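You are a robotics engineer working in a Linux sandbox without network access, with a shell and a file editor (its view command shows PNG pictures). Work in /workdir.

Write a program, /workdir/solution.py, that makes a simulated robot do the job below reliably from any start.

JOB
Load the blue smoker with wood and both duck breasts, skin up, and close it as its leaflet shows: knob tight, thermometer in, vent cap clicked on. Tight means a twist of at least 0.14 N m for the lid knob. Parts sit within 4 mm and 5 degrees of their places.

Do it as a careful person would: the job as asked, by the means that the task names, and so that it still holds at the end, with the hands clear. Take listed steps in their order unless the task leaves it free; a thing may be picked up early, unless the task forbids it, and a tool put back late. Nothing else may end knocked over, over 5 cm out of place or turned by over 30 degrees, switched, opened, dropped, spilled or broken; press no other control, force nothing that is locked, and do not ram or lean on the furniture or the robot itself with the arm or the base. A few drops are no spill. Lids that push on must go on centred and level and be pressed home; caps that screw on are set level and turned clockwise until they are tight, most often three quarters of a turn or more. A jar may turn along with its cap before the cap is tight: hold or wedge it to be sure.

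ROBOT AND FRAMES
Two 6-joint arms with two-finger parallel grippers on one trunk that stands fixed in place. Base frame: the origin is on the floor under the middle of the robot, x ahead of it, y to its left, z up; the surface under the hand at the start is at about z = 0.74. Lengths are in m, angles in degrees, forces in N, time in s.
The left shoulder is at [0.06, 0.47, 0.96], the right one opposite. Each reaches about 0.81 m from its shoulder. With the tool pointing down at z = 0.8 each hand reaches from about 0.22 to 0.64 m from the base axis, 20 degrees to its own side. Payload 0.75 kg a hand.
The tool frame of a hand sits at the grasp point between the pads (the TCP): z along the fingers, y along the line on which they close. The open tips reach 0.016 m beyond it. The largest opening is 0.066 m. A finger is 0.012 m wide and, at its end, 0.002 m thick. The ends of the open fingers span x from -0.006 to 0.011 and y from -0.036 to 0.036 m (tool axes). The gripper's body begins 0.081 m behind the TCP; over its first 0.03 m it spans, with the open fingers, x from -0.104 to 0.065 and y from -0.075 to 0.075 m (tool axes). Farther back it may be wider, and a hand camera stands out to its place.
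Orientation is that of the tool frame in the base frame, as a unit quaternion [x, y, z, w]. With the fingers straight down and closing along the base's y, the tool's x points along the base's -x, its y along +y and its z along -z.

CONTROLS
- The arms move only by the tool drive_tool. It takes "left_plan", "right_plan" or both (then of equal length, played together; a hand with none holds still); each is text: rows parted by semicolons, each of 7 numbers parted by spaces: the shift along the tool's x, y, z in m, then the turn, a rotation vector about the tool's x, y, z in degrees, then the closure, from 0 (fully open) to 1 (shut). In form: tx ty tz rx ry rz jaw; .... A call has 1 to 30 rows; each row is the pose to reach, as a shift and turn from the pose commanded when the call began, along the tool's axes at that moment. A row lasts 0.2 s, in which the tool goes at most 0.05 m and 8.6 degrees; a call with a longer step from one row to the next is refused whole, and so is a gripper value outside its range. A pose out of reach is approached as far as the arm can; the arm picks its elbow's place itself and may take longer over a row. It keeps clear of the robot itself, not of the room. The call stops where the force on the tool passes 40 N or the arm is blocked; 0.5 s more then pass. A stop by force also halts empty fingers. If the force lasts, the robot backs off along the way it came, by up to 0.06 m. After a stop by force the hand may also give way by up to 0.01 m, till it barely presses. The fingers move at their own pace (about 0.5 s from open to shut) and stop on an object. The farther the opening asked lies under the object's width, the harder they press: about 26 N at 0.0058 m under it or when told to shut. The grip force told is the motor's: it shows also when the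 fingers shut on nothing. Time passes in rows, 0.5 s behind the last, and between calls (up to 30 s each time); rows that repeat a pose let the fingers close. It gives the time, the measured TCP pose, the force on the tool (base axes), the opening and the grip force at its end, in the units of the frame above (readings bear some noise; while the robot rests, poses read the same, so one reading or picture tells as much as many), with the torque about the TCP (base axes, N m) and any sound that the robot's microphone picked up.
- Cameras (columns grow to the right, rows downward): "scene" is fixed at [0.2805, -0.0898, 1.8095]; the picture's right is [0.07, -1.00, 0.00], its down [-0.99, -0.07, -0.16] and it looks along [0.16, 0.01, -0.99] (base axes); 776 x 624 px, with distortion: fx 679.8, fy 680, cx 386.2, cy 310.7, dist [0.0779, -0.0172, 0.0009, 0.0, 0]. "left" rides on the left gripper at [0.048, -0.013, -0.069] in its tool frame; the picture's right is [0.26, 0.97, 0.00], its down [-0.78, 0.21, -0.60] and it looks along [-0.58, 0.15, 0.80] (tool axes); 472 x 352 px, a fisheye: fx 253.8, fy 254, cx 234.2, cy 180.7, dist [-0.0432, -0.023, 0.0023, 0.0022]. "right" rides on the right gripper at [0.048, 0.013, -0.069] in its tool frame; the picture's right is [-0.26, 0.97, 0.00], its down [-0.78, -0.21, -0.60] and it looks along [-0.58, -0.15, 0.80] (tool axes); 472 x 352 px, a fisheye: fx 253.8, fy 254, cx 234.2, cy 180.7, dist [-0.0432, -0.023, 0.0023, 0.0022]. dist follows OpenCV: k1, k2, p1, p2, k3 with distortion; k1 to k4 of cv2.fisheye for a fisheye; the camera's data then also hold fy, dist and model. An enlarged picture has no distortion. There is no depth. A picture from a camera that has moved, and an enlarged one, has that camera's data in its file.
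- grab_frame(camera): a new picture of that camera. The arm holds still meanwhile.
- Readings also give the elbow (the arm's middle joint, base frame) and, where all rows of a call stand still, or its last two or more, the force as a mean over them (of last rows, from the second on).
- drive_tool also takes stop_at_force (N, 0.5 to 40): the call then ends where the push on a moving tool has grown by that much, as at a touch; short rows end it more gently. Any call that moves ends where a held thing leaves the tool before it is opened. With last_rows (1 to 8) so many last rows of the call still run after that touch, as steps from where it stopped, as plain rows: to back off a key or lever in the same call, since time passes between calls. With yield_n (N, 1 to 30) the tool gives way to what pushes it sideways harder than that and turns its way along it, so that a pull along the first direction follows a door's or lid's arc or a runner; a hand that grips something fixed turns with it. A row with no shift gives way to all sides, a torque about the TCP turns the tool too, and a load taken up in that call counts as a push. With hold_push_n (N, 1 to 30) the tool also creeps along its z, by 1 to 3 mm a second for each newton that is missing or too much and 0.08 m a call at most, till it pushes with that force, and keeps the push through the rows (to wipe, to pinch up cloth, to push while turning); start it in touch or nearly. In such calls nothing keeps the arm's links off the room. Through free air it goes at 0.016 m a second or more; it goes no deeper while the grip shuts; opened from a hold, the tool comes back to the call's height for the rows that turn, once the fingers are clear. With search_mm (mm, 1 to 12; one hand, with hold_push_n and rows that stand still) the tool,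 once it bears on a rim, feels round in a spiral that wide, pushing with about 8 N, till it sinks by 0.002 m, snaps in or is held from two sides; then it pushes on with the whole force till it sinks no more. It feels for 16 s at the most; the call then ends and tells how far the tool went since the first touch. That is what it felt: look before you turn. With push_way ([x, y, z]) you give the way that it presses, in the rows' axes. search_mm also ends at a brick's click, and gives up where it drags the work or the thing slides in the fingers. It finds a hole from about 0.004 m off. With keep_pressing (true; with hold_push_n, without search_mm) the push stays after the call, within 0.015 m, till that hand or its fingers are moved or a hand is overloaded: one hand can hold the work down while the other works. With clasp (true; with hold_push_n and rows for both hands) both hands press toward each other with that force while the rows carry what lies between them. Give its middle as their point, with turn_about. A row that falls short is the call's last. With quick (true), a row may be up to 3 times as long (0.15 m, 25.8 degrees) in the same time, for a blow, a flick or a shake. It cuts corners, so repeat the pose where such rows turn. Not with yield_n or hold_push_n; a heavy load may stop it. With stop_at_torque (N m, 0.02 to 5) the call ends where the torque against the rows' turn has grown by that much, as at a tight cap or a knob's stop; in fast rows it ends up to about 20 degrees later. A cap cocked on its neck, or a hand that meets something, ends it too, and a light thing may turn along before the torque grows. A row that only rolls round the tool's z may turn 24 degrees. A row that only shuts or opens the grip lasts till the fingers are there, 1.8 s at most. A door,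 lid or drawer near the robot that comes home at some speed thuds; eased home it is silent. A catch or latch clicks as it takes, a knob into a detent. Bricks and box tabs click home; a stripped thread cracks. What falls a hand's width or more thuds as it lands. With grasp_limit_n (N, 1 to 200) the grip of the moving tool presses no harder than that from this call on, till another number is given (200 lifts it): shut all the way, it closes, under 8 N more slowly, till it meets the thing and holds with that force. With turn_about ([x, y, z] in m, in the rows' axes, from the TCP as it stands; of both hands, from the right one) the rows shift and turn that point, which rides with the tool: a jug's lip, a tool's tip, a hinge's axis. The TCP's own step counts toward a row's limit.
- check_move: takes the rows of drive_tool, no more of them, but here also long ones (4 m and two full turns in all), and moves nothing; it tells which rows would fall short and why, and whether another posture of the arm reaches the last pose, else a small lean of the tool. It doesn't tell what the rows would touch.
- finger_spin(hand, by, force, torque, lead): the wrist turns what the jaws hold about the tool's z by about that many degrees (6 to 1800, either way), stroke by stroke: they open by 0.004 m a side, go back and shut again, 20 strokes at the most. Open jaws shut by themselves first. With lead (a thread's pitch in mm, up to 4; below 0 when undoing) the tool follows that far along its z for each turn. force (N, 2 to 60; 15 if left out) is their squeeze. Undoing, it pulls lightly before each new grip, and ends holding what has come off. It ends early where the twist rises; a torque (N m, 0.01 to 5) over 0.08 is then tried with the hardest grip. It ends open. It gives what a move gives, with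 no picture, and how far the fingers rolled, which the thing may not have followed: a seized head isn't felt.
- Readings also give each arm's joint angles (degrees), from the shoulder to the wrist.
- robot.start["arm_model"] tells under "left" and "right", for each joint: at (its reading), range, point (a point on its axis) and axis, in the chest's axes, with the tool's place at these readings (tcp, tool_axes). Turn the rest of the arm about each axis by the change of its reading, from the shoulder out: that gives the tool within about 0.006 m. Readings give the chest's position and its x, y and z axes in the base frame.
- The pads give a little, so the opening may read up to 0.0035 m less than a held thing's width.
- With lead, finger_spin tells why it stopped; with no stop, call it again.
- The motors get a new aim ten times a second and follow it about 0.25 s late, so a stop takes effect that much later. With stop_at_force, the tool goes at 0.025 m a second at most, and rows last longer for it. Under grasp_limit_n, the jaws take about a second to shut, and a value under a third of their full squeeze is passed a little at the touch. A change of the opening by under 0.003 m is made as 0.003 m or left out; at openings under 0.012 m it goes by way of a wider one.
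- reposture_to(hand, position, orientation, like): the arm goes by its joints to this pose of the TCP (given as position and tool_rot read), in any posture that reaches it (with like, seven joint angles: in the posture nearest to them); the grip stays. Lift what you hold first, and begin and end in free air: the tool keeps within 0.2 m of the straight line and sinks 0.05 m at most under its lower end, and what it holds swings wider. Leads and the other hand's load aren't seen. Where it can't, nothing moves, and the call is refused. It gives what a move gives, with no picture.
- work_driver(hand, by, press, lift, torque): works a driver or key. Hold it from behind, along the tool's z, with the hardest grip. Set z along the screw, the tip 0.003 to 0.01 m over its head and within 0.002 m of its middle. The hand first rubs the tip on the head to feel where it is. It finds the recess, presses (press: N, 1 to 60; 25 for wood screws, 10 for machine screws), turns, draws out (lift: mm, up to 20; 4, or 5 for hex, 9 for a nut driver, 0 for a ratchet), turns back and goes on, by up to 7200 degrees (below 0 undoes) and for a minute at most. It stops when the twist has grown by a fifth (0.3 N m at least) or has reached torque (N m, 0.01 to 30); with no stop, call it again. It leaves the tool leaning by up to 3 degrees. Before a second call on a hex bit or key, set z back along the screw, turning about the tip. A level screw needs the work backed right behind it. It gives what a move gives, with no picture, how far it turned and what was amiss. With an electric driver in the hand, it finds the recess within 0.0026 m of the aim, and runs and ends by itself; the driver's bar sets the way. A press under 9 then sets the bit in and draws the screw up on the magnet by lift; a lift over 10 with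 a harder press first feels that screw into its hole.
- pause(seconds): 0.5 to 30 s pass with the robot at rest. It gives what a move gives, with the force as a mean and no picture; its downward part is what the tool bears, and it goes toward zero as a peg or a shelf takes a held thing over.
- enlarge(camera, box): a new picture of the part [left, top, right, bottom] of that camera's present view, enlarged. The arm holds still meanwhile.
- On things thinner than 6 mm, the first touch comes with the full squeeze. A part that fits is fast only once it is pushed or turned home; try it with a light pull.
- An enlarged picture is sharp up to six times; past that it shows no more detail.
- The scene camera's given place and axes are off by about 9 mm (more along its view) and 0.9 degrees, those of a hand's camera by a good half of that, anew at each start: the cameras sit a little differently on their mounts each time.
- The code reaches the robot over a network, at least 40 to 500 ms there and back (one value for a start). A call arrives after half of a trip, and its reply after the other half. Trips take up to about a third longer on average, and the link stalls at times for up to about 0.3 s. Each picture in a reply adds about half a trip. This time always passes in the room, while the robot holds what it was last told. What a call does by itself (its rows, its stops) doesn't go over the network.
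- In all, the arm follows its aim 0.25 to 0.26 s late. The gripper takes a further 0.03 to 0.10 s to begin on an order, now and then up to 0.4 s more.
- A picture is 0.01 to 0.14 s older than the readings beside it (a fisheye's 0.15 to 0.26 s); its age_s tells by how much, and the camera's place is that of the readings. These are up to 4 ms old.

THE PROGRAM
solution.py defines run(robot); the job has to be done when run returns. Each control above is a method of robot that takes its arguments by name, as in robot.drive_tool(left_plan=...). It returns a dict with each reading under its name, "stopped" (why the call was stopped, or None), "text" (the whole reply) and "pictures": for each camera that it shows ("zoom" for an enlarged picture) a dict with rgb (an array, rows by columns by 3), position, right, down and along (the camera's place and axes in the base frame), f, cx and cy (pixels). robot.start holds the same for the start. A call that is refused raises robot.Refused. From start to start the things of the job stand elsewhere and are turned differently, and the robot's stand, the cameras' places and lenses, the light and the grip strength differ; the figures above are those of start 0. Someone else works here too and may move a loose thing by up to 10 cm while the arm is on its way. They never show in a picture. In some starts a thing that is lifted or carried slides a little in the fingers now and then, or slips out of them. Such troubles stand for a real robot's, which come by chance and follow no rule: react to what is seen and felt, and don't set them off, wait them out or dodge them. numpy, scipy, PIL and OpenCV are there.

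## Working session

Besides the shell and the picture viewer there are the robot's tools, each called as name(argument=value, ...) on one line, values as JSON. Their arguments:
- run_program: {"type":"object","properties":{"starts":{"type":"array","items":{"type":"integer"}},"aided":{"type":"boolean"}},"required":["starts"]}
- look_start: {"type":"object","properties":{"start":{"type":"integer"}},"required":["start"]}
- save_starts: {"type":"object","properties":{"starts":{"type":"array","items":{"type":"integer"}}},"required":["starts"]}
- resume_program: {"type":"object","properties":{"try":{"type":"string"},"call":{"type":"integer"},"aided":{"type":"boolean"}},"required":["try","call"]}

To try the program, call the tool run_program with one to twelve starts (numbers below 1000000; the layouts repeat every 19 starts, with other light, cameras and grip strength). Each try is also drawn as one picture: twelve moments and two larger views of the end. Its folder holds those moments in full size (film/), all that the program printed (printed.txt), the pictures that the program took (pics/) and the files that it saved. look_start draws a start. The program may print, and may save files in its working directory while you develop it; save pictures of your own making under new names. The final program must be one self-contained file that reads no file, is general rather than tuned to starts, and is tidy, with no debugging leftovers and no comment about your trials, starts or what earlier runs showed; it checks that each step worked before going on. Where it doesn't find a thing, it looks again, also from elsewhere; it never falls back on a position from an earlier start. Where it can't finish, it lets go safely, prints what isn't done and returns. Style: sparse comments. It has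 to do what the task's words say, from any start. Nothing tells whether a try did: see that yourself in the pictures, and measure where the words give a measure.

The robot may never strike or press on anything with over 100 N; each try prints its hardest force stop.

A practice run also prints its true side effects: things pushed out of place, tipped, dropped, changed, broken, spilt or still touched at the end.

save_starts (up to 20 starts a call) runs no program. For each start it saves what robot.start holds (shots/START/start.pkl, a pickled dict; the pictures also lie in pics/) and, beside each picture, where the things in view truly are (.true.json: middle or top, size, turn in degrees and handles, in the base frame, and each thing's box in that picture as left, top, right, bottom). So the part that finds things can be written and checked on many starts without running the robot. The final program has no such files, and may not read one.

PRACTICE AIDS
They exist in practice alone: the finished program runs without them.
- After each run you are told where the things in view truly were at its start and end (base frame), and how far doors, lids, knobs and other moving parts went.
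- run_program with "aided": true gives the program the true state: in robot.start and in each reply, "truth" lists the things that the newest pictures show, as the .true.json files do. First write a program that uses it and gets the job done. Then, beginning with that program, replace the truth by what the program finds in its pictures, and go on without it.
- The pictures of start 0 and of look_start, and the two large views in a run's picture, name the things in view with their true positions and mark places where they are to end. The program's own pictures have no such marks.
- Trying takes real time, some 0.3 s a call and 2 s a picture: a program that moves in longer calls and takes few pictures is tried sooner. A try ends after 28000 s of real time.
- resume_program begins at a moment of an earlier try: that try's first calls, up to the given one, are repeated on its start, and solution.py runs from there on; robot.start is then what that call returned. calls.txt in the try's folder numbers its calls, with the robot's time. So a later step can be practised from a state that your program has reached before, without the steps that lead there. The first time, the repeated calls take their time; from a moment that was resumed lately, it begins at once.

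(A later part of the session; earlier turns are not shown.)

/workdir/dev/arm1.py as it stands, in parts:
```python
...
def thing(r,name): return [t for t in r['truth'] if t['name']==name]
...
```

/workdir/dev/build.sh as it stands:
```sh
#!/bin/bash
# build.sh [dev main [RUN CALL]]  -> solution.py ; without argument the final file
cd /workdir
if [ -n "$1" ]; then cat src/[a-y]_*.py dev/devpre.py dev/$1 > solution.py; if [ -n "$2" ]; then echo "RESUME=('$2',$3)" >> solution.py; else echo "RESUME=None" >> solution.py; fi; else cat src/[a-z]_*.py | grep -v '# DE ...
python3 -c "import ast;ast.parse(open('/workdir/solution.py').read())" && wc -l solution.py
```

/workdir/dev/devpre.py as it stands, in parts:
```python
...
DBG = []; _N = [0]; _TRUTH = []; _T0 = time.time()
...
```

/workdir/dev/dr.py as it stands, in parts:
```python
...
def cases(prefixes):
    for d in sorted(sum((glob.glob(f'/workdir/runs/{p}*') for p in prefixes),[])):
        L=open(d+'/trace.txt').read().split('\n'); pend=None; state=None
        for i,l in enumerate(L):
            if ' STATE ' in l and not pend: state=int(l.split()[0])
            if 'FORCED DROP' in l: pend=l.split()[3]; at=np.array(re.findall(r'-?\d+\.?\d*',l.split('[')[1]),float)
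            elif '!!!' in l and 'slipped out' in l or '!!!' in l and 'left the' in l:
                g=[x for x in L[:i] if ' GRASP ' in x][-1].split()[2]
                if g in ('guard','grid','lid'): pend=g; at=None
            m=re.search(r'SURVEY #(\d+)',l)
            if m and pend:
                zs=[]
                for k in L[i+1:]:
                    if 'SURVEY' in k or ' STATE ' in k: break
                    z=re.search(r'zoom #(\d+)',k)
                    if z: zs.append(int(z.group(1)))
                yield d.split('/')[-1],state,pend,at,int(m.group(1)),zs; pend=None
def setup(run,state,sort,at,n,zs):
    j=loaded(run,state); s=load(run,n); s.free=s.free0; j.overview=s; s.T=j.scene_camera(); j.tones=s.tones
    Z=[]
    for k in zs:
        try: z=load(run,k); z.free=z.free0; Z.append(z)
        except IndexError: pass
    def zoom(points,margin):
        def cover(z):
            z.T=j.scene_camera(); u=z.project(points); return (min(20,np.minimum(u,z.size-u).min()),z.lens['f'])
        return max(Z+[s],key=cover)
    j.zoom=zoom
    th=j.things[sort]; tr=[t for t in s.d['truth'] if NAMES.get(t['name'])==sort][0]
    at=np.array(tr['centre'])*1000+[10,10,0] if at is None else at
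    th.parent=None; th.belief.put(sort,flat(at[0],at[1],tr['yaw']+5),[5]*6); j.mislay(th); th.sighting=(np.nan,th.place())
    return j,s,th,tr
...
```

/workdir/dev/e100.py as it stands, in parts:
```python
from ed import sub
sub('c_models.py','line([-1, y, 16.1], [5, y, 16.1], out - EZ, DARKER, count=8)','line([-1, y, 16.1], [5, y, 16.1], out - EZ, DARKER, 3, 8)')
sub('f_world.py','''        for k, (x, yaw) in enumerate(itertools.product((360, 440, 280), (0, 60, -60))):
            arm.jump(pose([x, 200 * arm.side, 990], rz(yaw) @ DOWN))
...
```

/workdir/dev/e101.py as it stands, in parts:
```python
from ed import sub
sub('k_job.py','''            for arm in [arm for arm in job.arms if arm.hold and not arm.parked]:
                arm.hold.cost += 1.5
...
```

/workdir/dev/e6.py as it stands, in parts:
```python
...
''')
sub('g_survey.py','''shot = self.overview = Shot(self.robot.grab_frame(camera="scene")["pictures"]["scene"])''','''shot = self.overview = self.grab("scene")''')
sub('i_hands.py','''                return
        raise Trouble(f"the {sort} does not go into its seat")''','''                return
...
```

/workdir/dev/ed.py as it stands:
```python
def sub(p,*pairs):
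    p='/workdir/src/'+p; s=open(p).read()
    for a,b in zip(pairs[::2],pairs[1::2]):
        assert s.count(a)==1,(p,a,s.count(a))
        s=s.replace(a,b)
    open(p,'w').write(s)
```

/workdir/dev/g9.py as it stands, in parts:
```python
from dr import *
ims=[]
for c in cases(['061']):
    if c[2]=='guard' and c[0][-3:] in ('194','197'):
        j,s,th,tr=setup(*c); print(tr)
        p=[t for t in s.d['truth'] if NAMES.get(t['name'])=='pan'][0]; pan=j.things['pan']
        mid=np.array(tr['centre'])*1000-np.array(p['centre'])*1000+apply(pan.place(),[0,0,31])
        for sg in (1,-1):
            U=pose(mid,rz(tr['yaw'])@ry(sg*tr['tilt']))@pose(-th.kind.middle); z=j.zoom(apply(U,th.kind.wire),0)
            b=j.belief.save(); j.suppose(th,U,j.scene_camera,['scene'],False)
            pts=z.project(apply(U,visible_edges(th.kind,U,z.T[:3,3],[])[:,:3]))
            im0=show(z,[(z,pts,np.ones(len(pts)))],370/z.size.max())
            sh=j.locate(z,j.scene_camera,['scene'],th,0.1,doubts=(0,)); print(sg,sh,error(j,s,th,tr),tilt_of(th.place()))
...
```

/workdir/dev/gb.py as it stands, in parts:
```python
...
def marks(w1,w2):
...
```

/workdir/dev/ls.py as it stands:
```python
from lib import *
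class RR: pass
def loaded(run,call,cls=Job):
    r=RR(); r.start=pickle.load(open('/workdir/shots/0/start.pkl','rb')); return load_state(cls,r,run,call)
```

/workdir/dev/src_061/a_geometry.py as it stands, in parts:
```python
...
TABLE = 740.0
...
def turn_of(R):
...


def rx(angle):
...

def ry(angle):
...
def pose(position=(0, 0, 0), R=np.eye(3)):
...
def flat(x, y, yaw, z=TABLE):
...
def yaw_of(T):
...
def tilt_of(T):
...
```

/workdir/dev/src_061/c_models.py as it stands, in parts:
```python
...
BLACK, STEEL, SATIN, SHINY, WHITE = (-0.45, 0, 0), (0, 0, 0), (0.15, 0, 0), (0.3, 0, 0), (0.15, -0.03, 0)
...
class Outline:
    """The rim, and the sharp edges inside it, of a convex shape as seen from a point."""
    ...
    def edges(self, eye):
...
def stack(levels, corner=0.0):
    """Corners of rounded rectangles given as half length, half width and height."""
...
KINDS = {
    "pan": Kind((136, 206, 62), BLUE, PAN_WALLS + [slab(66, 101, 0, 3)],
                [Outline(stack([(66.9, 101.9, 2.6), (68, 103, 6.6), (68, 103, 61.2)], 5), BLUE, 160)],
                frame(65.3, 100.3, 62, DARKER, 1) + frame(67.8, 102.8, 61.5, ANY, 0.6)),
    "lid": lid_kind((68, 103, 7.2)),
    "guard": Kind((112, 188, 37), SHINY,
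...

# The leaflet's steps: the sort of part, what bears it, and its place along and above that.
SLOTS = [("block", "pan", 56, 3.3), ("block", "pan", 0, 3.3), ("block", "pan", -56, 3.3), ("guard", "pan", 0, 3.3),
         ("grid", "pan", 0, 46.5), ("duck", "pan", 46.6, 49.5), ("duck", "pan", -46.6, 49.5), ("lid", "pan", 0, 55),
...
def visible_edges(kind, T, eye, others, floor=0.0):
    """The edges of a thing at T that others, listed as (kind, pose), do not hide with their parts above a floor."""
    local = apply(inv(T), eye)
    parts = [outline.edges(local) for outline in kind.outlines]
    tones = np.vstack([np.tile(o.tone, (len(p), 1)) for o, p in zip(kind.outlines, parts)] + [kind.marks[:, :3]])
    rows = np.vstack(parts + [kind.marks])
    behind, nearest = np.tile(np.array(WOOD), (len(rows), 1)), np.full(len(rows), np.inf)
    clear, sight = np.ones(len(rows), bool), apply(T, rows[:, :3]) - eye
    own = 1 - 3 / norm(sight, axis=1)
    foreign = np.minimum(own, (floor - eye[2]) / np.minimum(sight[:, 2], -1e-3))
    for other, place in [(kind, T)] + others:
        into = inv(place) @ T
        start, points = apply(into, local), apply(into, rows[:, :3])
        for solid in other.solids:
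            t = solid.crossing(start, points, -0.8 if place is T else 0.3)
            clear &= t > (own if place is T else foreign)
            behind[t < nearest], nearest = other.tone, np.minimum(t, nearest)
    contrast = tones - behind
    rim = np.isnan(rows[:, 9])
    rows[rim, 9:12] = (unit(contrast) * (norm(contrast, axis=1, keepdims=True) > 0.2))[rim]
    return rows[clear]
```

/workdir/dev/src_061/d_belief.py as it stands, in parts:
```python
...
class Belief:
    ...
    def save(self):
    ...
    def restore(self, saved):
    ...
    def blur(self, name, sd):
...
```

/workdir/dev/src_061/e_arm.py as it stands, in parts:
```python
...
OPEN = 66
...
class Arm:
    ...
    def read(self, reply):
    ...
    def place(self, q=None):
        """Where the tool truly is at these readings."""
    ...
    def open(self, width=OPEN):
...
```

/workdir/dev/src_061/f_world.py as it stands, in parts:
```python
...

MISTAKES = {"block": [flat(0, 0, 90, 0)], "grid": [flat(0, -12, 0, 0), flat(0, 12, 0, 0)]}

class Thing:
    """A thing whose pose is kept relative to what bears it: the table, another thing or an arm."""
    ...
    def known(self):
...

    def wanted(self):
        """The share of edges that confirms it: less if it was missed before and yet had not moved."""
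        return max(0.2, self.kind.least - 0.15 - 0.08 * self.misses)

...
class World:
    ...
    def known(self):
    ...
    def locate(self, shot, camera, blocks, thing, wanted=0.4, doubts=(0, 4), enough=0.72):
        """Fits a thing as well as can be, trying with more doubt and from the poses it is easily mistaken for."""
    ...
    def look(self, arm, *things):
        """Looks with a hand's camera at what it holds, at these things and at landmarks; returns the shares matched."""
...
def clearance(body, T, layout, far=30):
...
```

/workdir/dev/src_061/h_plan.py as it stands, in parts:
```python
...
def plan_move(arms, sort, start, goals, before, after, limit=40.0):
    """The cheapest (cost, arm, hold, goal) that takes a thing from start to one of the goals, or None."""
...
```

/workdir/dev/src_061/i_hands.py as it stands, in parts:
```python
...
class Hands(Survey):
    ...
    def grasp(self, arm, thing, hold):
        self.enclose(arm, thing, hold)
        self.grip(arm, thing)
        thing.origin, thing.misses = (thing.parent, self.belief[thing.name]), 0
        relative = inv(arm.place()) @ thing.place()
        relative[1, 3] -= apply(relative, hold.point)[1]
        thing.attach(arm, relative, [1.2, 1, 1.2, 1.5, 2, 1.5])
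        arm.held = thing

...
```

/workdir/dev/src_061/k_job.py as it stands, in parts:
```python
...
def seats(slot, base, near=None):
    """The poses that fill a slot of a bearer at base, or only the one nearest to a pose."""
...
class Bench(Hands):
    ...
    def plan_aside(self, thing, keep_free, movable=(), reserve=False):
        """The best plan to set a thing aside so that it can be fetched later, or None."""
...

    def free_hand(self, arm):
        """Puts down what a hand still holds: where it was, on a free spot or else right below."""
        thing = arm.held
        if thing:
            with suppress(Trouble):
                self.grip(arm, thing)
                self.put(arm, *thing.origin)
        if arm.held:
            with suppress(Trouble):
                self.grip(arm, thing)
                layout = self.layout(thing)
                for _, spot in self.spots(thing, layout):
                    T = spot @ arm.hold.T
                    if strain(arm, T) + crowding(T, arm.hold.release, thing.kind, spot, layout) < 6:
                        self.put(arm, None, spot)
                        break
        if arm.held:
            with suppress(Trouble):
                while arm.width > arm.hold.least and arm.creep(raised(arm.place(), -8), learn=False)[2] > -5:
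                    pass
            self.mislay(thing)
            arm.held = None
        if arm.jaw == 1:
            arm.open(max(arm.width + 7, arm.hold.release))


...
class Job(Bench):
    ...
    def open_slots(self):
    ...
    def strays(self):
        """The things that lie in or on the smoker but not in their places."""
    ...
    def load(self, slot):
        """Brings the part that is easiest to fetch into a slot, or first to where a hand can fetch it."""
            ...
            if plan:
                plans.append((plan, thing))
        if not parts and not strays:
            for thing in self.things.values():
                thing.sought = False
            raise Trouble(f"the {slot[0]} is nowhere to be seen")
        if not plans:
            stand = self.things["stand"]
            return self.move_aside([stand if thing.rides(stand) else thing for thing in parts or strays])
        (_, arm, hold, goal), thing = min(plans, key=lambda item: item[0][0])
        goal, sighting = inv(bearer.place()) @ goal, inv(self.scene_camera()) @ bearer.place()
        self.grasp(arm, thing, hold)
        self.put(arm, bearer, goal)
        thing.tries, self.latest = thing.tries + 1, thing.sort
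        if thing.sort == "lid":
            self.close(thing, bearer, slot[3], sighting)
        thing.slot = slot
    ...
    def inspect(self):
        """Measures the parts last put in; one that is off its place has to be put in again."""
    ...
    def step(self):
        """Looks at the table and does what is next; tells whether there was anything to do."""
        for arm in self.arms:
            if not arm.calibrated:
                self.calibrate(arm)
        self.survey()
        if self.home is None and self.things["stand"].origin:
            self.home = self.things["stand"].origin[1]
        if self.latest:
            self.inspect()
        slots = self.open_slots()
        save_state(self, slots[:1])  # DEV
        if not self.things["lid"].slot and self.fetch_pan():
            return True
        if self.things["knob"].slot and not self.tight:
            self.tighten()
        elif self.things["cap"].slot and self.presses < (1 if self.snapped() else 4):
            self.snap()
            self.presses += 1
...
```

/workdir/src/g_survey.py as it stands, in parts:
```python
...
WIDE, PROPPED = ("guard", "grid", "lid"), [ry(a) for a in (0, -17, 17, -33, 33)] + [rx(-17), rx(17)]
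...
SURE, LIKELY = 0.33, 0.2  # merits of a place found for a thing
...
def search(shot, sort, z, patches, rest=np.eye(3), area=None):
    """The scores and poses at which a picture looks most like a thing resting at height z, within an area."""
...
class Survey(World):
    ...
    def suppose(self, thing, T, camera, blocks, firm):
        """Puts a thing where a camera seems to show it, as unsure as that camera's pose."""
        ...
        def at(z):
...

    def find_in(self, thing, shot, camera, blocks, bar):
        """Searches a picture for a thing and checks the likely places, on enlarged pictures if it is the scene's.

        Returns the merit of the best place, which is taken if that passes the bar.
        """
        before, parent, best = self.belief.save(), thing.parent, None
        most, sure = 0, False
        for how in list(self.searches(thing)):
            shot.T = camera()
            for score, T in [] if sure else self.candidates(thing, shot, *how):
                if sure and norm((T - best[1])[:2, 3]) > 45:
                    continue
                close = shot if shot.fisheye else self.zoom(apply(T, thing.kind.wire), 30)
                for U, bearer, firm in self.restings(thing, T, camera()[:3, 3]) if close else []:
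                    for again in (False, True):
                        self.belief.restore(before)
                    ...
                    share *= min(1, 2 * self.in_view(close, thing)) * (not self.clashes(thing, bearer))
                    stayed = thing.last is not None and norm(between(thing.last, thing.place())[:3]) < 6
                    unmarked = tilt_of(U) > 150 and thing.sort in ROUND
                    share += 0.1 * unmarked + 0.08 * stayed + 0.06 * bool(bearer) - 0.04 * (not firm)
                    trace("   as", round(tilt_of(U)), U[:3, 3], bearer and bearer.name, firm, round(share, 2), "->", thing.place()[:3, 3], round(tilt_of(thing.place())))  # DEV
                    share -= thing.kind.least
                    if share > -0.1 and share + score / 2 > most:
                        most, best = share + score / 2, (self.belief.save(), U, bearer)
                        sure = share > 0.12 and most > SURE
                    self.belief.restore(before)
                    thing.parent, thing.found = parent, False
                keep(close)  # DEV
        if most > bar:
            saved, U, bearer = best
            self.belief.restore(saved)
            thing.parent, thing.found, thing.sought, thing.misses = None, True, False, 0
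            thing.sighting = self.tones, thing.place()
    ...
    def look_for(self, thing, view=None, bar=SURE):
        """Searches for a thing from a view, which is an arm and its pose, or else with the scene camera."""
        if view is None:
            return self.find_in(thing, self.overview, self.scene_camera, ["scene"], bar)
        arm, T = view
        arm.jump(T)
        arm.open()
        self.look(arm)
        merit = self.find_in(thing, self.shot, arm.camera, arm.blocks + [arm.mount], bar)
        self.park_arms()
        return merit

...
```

View /workdir/dev/v.png

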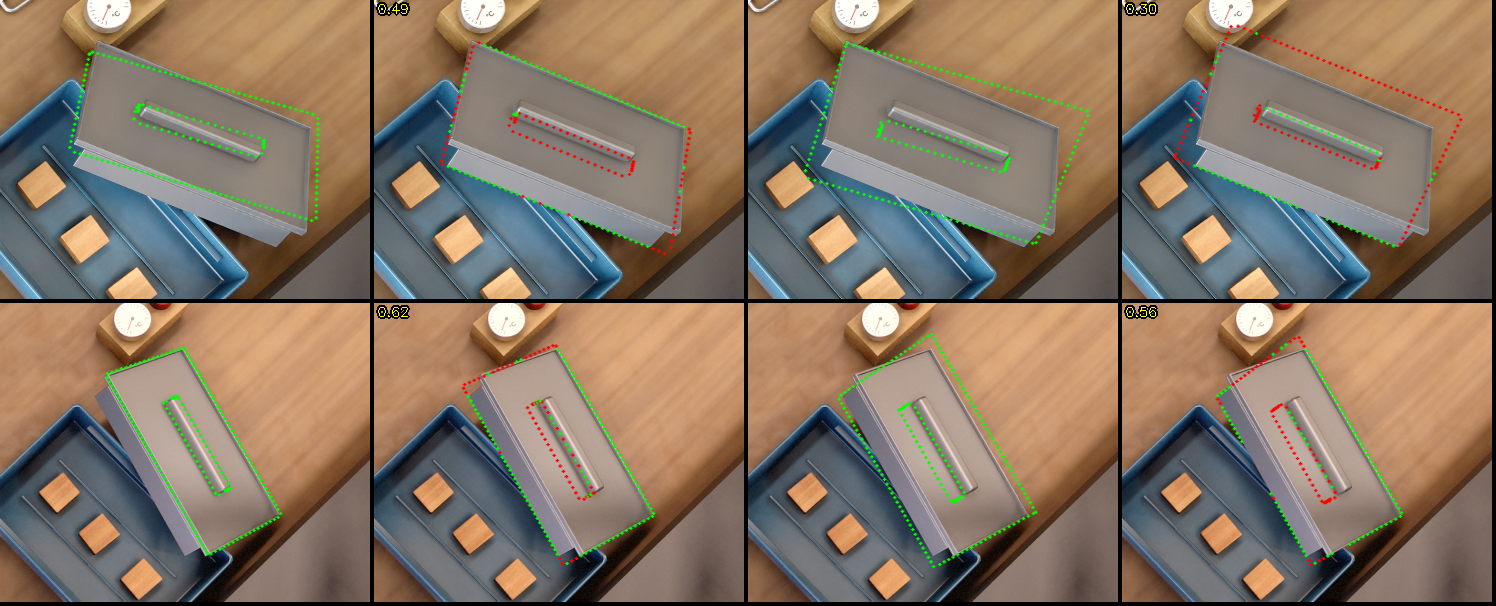

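```bash
cd /workdir/dev; python3 - <<'EOF'
from ed import sub
sub('c_models.py',
'''    parts = [outline.edges(local) for outline in kind.outlines]
    tones = np.vstack([np.tile(o.tone, (len(p), 1)) for o, p in zip(kind.outlines, parts)] + [kind.marks[:, :3]])
''','''    outlines = [SKIRTED, kind.outlines[1]] if kind is KINDS["guard"] and tilt_of(T) > 25 else kind.outlines
    parts = [outline.edges(local) for outline in outlines]
    tones = np.vstack([np.tile(o.tone, (len(p), 1)) for o, p in zip(outlines, parts)] + [kind.marks[:, :3]])
''',
'''
# The leaflet's steps''','''SKIRTED = Outline(stack([(55, 88, 0), (56, 94, 26.8), (56, 94, 30)]), SATIN, 150, creases=1)  # a leaning guard's

# The leaflet's steps''')
sub('g_survey.py',
'''sure = share > 0.12 and most > SURE''','''sure = share > (0.26 if thing.sort in WIDE and thing.last is not None else 0.12) and most > SURE''')
EOF
python3 g9.py; cp v.png v1.png;  python3 dr.py 061
```

```text
{'name': 'drip guard', 'centre': [0.3, -0.161, 0.794], 'size': [0.112, 0.188, 0.037], 'yaw': -56.0, 'tilt': 31, 'foot_top_z': [0.739, 0.849]}
1 0.7595480690881867 (array([0.93, 1.59, 0.81]), np.float64(-3.113821240709825)) 31.024678360563872
-1 0.2005625769936217 (array([-4.22,  5.97, -0.94]), np.float64(-7.00180558935466)) 34.357097252267444
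{'name': 'drip guard', 'centre': [0.295, -0.151, 0.787], 'size': [0.112, 0.188, 0.037], 'yaw': -105.0, 'tilt': 35, 'foot_top_z': [0.74, 0.834]}
1 0.7107788153468826 (array([ 0.6 ,  0.02, -0.65]), np.float64(0.2119752557375847)) 35.21965373892847
-1 0.4175679017200139 (array([ 0.33, -0.77, -2.29]), np.float64(0.2749629218243399)) 46.4704282565453
ok  187 guard merit 0.61 True None err [-0.2   1.18  2.64] yaw -0.9 tilt 10 true 10 5s
ok  187 grid merit 0.51 True None err [ 0.72 -0.03 -0.68] yaw -0.9 tilt 0 true 0 85s
ok  187 lid merit 0.44 True None err [-1.8   2.39  6.21] yaw -3.2 tilt 27 true 27 25s
ok  188 guard merit 0.61 True None err [ 2.12 -0.39 -7.84] yaw 0.9 tilt 18 true 17 5s
ok  188 grid merit 0.53 True None err [-0.81 -0.59  1.68] yaw 0.0 tilt 1 true 0 18s
ok  189 guard merit 0.80 True pan err [ 0.87 -0.24 -0.21] yaw 0.0 tilt 0 true 0 5s
ok  189 grid merit 0.84 True None err [ 0.54  0.25 -0.51] yaw -0.3 tilt 0 true 0 39s
ok  189 lid merit 0.65 True None err [ 0.41  0.76 -0.75] yaw 0.1 tilt 4 true 4 7s
ok  190 guard merit 0.69 True None err [ 0.02 -0.98 -2.2 ] yaw 0.8 tilt 1 true 0 5s
ok  191 guard merit 0.66 True None err [ 0.38 -0.93 -3.69] yaw 0.8 tilt 1 true 0 5s
ok  192 guard merit 0.61 True None err [ 0.37  0.73 -0.15] yaw 0.6 tilt 1 true 0 5s
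ok  192 grid merit 0.83 True None err [ 0.94 -0.1  -0.41] yaw -0.4 tilt 0 true 0 24s
ok  192 lid merit 0.53 True None err [ 0.76  1.22 -1.39] yaw 0.0 tilt 37 true 37 17s
ok  193 guard merit 0.68 True None err [-0.55  0.27 -0.51] yaw -0.2 tilt 1 true 0 5s
BAD 194 guard merit 0.39 True None err [260.49 -24.61  -7.37] yaw -40.1 tilt 8 true 31 23s
ok  194 grid merit 0.77 True None err [ 2.73 -0.29  0.14] yaw -0.1 tilt 0 true 0 42s
ok  194 lid merit 0.54 True None err [-0.34  0.32 -1.35] yaw 1.2 tilt 34 true 34 7s
BAD 195 guard merit 0.48 True None err [ 3.46 -1.72 -9.05] yaw -0.1 tilt 23 true 21 22s
ok  196 guard merit 0.65 True None err [ 0.74  0.21 -1.8 ] yaw 0.0 tilt 1 true 0 5s
ok  196 grid merit 0.60 True None err [ 2.3   2.01 -5.97] yaw 0.2 tilt 19 true 19 17s
BAD 197 guard merit 0.40 True None err [299.77 -88.87 -27.52] yaw 20.0 tilt 0 true 35 26s
ok  198 guard merit 0.68 True None err [-0.05 -0.17 -1.38] yaw 0.0 tilt 1 true 0 6s
```

View /workdir/dev/v1.png

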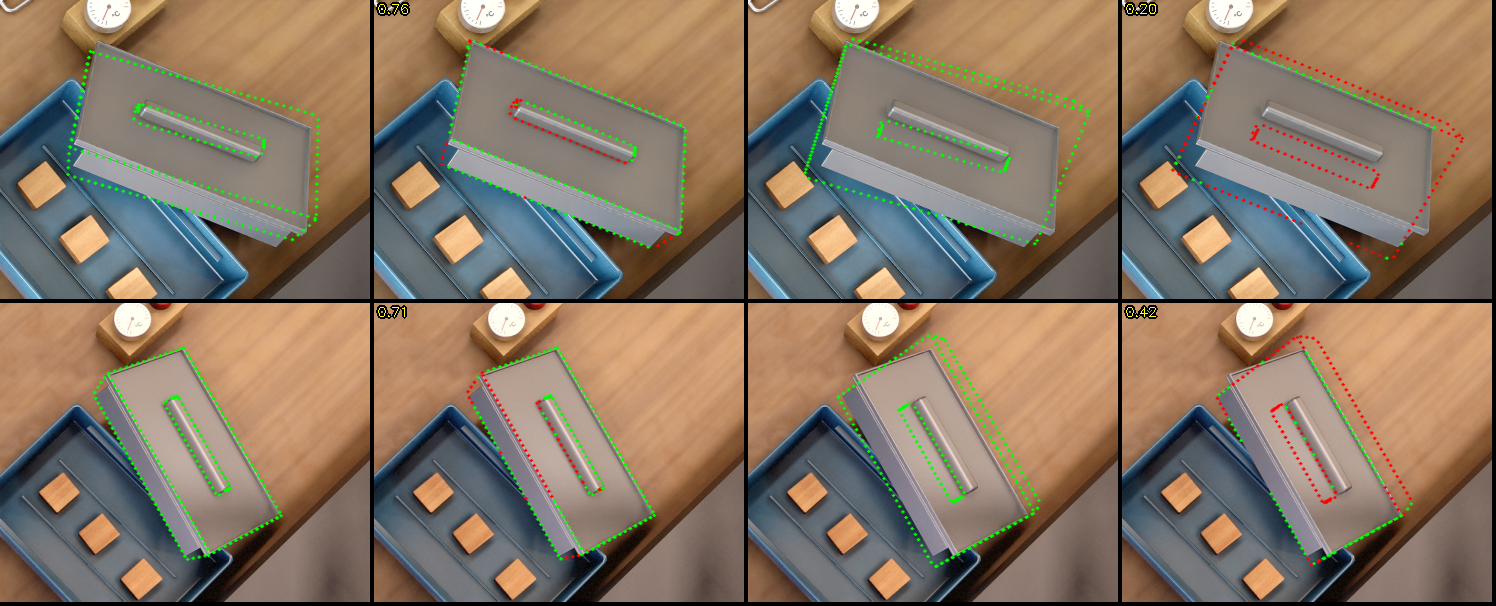

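```bash
cd /workdir/dev; python3 - <<'EOF'
s=open('dr.py').read()
s=s.replace("pend=None; state=None","pend=None; state=None; prev=None")
s=s.replace("yield d.split('/')[-1],state,pend,at,int(m.group(1)),zs; pend=None","yield d.split('/')[-1],state,pend,at,(prev,int(m.group(1))),zs; pend=None\n            if m: prev=int(m.group(1))")
s=s.replace("j=loaded(run,state); s=load(run,n);","j=loaded(run,state); s0=load(run,n[0]); s=load(run,n[1]);")
s=s.replace("th=j.things[sort];","th=j.things[sort]; then=th.place();").replace("th.sighting=(np.nan,th.place())","th.sighting=(s0.tones,then)")
open('dr.py','w').write(s)
EOF
python3 dr.py 061 guard 196grid 188grid; git -C /workdir status 2>/dev/null | head -1; diff -r src_061 ../src | head -80
```

```text
ok  187 guard merit 0.61 True None err [-0.2   1.18  2.64] yaw -0.9 tilt 10 true 10 6s
ok  188 guard merit 0.61 True None err [ 2.12 -0.39 -7.84] yaw 0.9 tilt 18 true 17 6s
ok  188 grid merit 0.53 True None err [-0.81 -0.59  1.68] yaw 0.0 tilt 1 true 0 19s
ok  189 guard merit 0.80 True pan err [ 0.87 -0.24 -0.21] yaw 0.0 tilt 0 true 0 5s
ok  190 guard merit 0.69 True None err [ 0.02 -0.98 -2.2 ] yaw 0.8 tilt 1 true 0 5s
ok  191 guard merit 0.66 True None err [ 0.38 -0.93 -3.69] yaw 0.8 tilt 1 true 0 6s
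ok  192 guard merit 0.61 True None err [ 0.37  0.73 -0.15] yaw 0.6 tilt 1 true 0 6s
ok  193 guard merit 0.68 True None err [-0.55  0.27 -0.51] yaw -0.2 tilt 1 true 0 5s
ok  194 guard merit 0.34 True None err [0.97 2.13 2.32] yaw -3.0 tilt 31 true 31 25s
BAD 195 guard merit 0.48 True None err [ 3.46 -1.72 -9.05] yaw -0.1 tilt 23 true 21 24s
ok  196 guard merit 0.65 True None err [ 0.74  0.21 -1.8 ] yaw 0.0 tilt 1 true 0 6s
ok  196 grid merit 0.60 True None err [ 2.3   2.01 -5.97] yaw 0.2 tilt 19 true 19 17s
BAD 197 guard merit 0.28 False None err [  1.56  15.36 -28.73] yaw 5.2 tilt 0 true 35 24s
ok  198 guard merit 0.68 True None err [-0.05 -0.17 -1.38] yaw 0.0 tilt 1 true 0 5s
diff -r src_061/c_models.py ../src/c_models.py
145a146
> SKIRTED = Outline(stack([(55, 88, 0), (56, 94, 26.8), (56, 94, 30)]), SATIN, 150, creases=1)  # a leaning guard's
187,188c188,190
<     parts = [outline.edges(local) for outline in kind.outlines]
<     tones = np.vstack([np.tile(o.tone, (len(p), 1)) for o, p in zip(kind.outlines, parts)] + [kind.marks[:, :3]])
---
>     outlines = [SKIRTED, kind.outlines[1]] if kind is KINDS["guard"] and tilt_of(T) > 25 else kind.outlines
>     parts = [outline.edges(local) for outline in outlines]
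>     tones = np.vstack([np.tile(o.tone, (len(p), 1)) for o, p in zip(outlines, parts)] + [kind.marks[:, :3]])
diff -r src_061/g_survey.py ../src/g_survey.py
39a40
> WIDE, PROPPED = ("guard", "grid", "lid"), [ry(a) for a in (0, -17, 17, -33, 33)] + [rx(-17), rx(17)]
213a215,216
>         for wall in PAN_WALLS * (thing.sort == "grid" and self.things["pan"].found):  # its rim looks like the frame
>             shot.hide(self.things["pan"].place(), wall, 7)
236,237d238
<         cocked = [(U @ pose([11 * s, 0, 21.6], ry(-23 * s)), None, False) for _, U in seats for s in (-1, 1)
<                   if thing.sort == "guard" and norm((T - U)[:2, 3]) < 30]  # with one skirt on a ledge
241c242,243
<         firm = np.ptp(heights(apply(at(z), kind.middle + 0.8 * (kind.wire - kind.middle)), layout)) < 2
---
>         firm, alone = (np.ptp(heights(apply(at(z), kind.middle + scale * (kind.wire - kind.middle)), layout)) < 2
>                        for scale in (0.8, 1.15))
248c250,253
<         return seated + cocked + [(U, None, firm) for U in poses]
---
>         props = [at(TABLE + z) @ pose(kind.middle) @ pose(R=R) @ pose(-kind.middle) for z in (12, 30, 48, 66)
>                  for R in PROPPED if thing.sort in WIDE and not alone]
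>         return (seated + [(U, None, firm) for U in poses]
>                 + [(U, None, False) for U in props if kind.lowest(U) > TABLE - 10])
270,271c275,281
<                     self.suppose(thing, U, camera, blocks, firm)
<                     share = self.locate(close, camera, blocks, thing, 0.4, doubts=(0,))
---
>                     for again in (False, True):
>                         self.belief.restore(before)
>                         self.suppose(thing, U, camera, blocks, firm)
>                         share = self.locate(close, camera, blocks, thing, 0.4, doubts=(0,))
>                         if firm or not share or thing.sort not in WIDE:
>                             break
>                         U = thing.place()
280c290
<                         sure = share > 0.12 and most > SURE
---
>                         sure = share > (0.26 if thing.sort in WIDE and thing.last is not None else 0.12) and most > SURE
```

```bash
cd /workdir/dev; python3 - <<'EOF'
from ed import sub
sub('g_survey.py',
'''WIDE, PROPPED = ("guard", "grid", "lid"), [ry(a) for a in (0, -17, 17, -33, 33)] + [rx(-17), rx(17)]
''','''PROPPED = [ry(a) for a in (0, -17, 17, -33, 33)] + [rx(-17), rx(17)]
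''',
'''                    for again in (False, True):
                        self.belief.restore(before)
                        self.suppose(thing, U, camera, blocks, firm)
                        share = self.locate(close, camera, blocks, thing, 0.4, doubts=(0,))
                        if firm or not share or thing.sort not in WIDE:
                            break
                        U = thing.place()
''','''                    share = self.match(thing, U, firm, close, camera, blocks)
''',
'''    def find_in(self''','''    def match(self, thing, T, firm, shot, camera, blocks):
        """Fits a thing from a supposed pose; a wide one that may lean is fitted anew from where that led."""
        before = self.belief.save()
        for _ in range(1 if firm or thing.sort not in WIDE else 2):
            self.belief.restore(before)
            self.suppose(thing, T, camera, blocks, firm)
            share, T = self.locate(shot, camera, blocks, thing, 0.4, doubts=(0,)), thing.place()
            if not share:
                break
        return share

    def find_in(self''',
'''        most, sure = 0, False
''','''        most, sure, plenty = 0, False, 0.26 if thing.sort in WIDE and thing.last is not None else 0.12
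''',
'''sure = share > (0.26 if thing.sort in WIDE and thing.last is not None else 0.12) and most > SURE''','''sure = share > plenty and most > SURE''',
'''at(TABLE + z) @ pose(kind.middle) @ pose(R=R) @ pose(-kind.middle) for z in (12, 30, 48, 66)
                 for R in PROPPED if thing.sort in WIDE and not alone]''','''at(TABLE + height) @ pose(kind.middle - R @ kind.middle, R) for height in (12, 30, 48, 66)
                 for R in PROPPED if thing.sort in WIDE and not alone]''')
sub('f_world.py',
'''MISTAKES = {''','''WIDE = "guard", "grid", "lid"
MISTAKES = {''',
'''    def wanted(self):''','''    def is_propped(self):
        """Whether it is a wide part that has fallen on other things."""
        return self.sort in WIDE and not (self.parent or self.slot) and self.place()[2, 3] > TABLE + 4

    def wanted(self):''')
sub('i_hands.py',
'''        self.look(arm)
        arm.jaw = 1 - hold.opening / OPEN
''','''        self.belief.blur(thing.name, np.multiply([2, 2, 5, 3, 3, 1], thing.is_propped()))
        self.look(arm)
        arm.jaw = 1 - hold.opening / OPEN
''',
'''        thing.origin, thing.misses = (thing.parent, self.belief[thing.name]), 0
''','''        if not (thing.origin and thing.is_propped()):
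            thing.origin = thing.parent, self.belief[thing.name]
        thing.misses = 0
''')
sub('k_job.py',
'''    def free_hand(self, arm):''','''    def lay_flat(self):
        """Takes a wide part off what it has fallen on; tells whether there was one that a hand could move."""
        for thing in filter(Thing.is_propped, self.known()):
            layout = self.layout(thing)
            spots = [T for parent, T in filter(None, [thing.origin])
                     if not parent and T[2, 3] < TABLE + 4 and clearance(thing.kind, T, layout) > 3]
            plan = plan_move(self.arms, thing.sort, thing.place(), spots, layout, layout) or self.plan_aside(thing, [])
            if plan:
                self.set_aside(thing, plan)
                return True
        return False

    def free_hand(self, arm):''',
'''        if self.latest:
            self.inspect()
''','''        if self.lay_flat():
            return True
        if self.latest and not any(map(Thing.is_propped, self.strays())):
            self.inspect()
''',
'''for thing in parts or strays])''','''for thing in parts + strays])''')
EOF
cat > dp.py <<'EOF'
# plans for the dropped parts
from dr import *
for c in cases(sys.argv[1].split(',')):
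    if len(sys.argv)>2 and not any(re.search(a,c[0]+c[2]) for a in sys.argv[2:]): continue
    j,s,th,tr=setup(*c); home=th.sighting[1]; th.origin=None,home
    j.look_for(th,None,0.2); DBG.clear()
    if not th.found: print(c[0],c[2],'not found'); continue
    def set_aside(thing,plan,via=()): print('   cost %.1f'%plan[0],plan[1].name,plan[2].note,plan[3][:3,3],'home',home[:3,3])
    j.set_aside=set_aside; print(c[0],c[2],'propped',th.is_propped(),round(tilt_of(th.place())),'tiltdir',turn_of(th.place()@inv(flat(0,0,yaw_of(th.place())))))
    if not j.lay_flat() and th.is_propped():
        slot=j.open_slots()[0]; lay=j.layout(th); p=plan_move(j.arms,th.sort,th.place(),seats(slot,j.things['pan'].place()),lay,lay); print('   NO PLAN; direct',p and p[0])
EOF
python3 dp.py 061 guard 18[78]grid 196grid lid
```

```text
061_start187 guard propped True 10 tiltdir [-7.59  6.91 -0.  ]
   cost 1.0 right (90, 3, 10) [ 290.83 -243.54  739.98] home [ 290.83 -243.54  739.98]
061_start187 grid propped True 0 tiltdir [-0.23  0.25 -0.  ]
   cost 2.3 right (1, 20, 10) [ 568.47 -128.78  740.09] home [ 568.47 -128.78  740.09]
061_start187 lid propped True 27 tiltdir [-22.76  15.05  -0.  ]
   cost 0.0 left (-60, 0, 10) [589.91 353.47 740.25] home [589.91 353.47 740.25]
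061_start188 guard propped True 18 tiltdir [-17.44  -2.05   0.  ]
   cost 0.0 right (-90, 0, 10) [ 305.68 -497.21  739.82] home [ 305.68 -497.21  739.82]
061_start188 grid propped True 1 tiltdir [ 0.52 -0.09  0.  ]
   cost 2.0 right (0, 15, 10) [ 613.13 -255.16  740.43] home [ 613.13 -255.16  740.43]
061_start189 guard propped False 0 tiltdir [0.03 0.14 0.  ]
061_start189 lid propped False 4 tiltdir [ 3.56 -1.09 -0.  ]
061_start190 guard propped True 1 tiltdir [ 1.17 -0.43  0.  ]
   cost 2.3 right (-90, 5, 10) [ 275.79 -424.74  739.99] home [ 275.79 -424.74  739.99]
061_start191 guard propped True 1 tiltdir [ 1.03 -0.88  0.  ]
   cost 0.1 right (90, 0, 10) [ 319.72 -422.75  739.84] home [ 319.72 -422.75  739.84]
061_start192 guard propped True 1 tiltdir [ 0.18  1.11 -0.  ]
   cost 0.5 right (-90, 0, 10) [ 305.65 -465.61  739.99] home [ 305.65 -465.61  739.99]
061_start192 lid propped True 37 tiltdir [-35.17  10.34  -0.  ]
   cost 0.4 left (-135, 10, 10) [600.28 255.15 739.78] home [600.28 255.15 739.78]
061_start193 guard propped True 1 tiltdir [ 1.05 -0.14  0.  ]
   cost 0.8 right (90, 0, 10) [ 321.   -478.67  739.78] home [ 321.   -478.67  739.78]
061_start194 guard propped True 31 tiltdir [29.49  9.91 -0.  ]
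   cost 0.0 right (90, 0, 10) [ 304.45 -258.56  739.81] home [ 304.45 -258.56  739.81]
061_start194 lid propped True 34 tiltdir [-32.41  10.17   0.  ]
   cost 0.3 left (75, 10, 10) [596.51 244.86 740.24] home [596.51 244.86 740.24]
061_start195 guard propped True 23 tiltdir [-22.71  -1.21  -0.  ]
   cost 0.9 right (-90, 10, 10) [ 291.18 -380.21  740.04] home [ 291.18 -380.21  740.04]
061_start196 guard propped True 1 tiltdir [ 0.36 -0.37  0.  ]
   cost 0.3 right (-90, 0, 10) [ 272.39 -183.67  739.67] home [ 272.39 -183.67  739.67]
061_start196 grid propped True 19 tiltdir [ 0.94 18.58  0.  ]
   cost 8.4 right (-178, 40, 10) [ 607.79 -136.81  740.58] home [ 607.79 -136.81  740.58]
061_start197 guard propped True 35 tiltdir [33.37 -8.95  0.  ]
   cost 0.3 right (90, 10, 10) [ 305.49 -302.71  739.79] home [ 305.49 -302.71  739.79]
061_start198 guard propped True 1 tiltdir [ 1.3  -0.64  0.  ]
   cost 0.5 right (-90, 0, 10) [ 306.45 -439.89  739.64] home [ 306.45 -439.89  739.64]
```

```bash
cd /workdir; dev/build.sh main_f.py; python3 -c "import ast;ast.parse(open('solution.py').read())"; awk 'length>120 && !/# DEV$/' src/*.py; cat dev/rep.sh; ls runs | tail -3; rm -f runs/05[0-8]*/shot*.pkl runs/04*/shot*.pkl; df -h . | tail -1
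```

```text
2494 solution.py
#!/bin/bash
# rep.sh RUNDIRPREFIX : short report
for d in /workdir/runs/$1*; do echo "== $d"; grep -E "GRASP|REST|INSPECT|!!!|END|STROKE|twist|stopped" $d/trace.txt | sed -E 's/([0-9]\.[0-9])[0-9]+/\1/g; s/ +/ /g' | cut -c1-${2:-110}; done
061_start196
061_start197
061_start198
/dev/vda        252G   41G   42G  50% /
```

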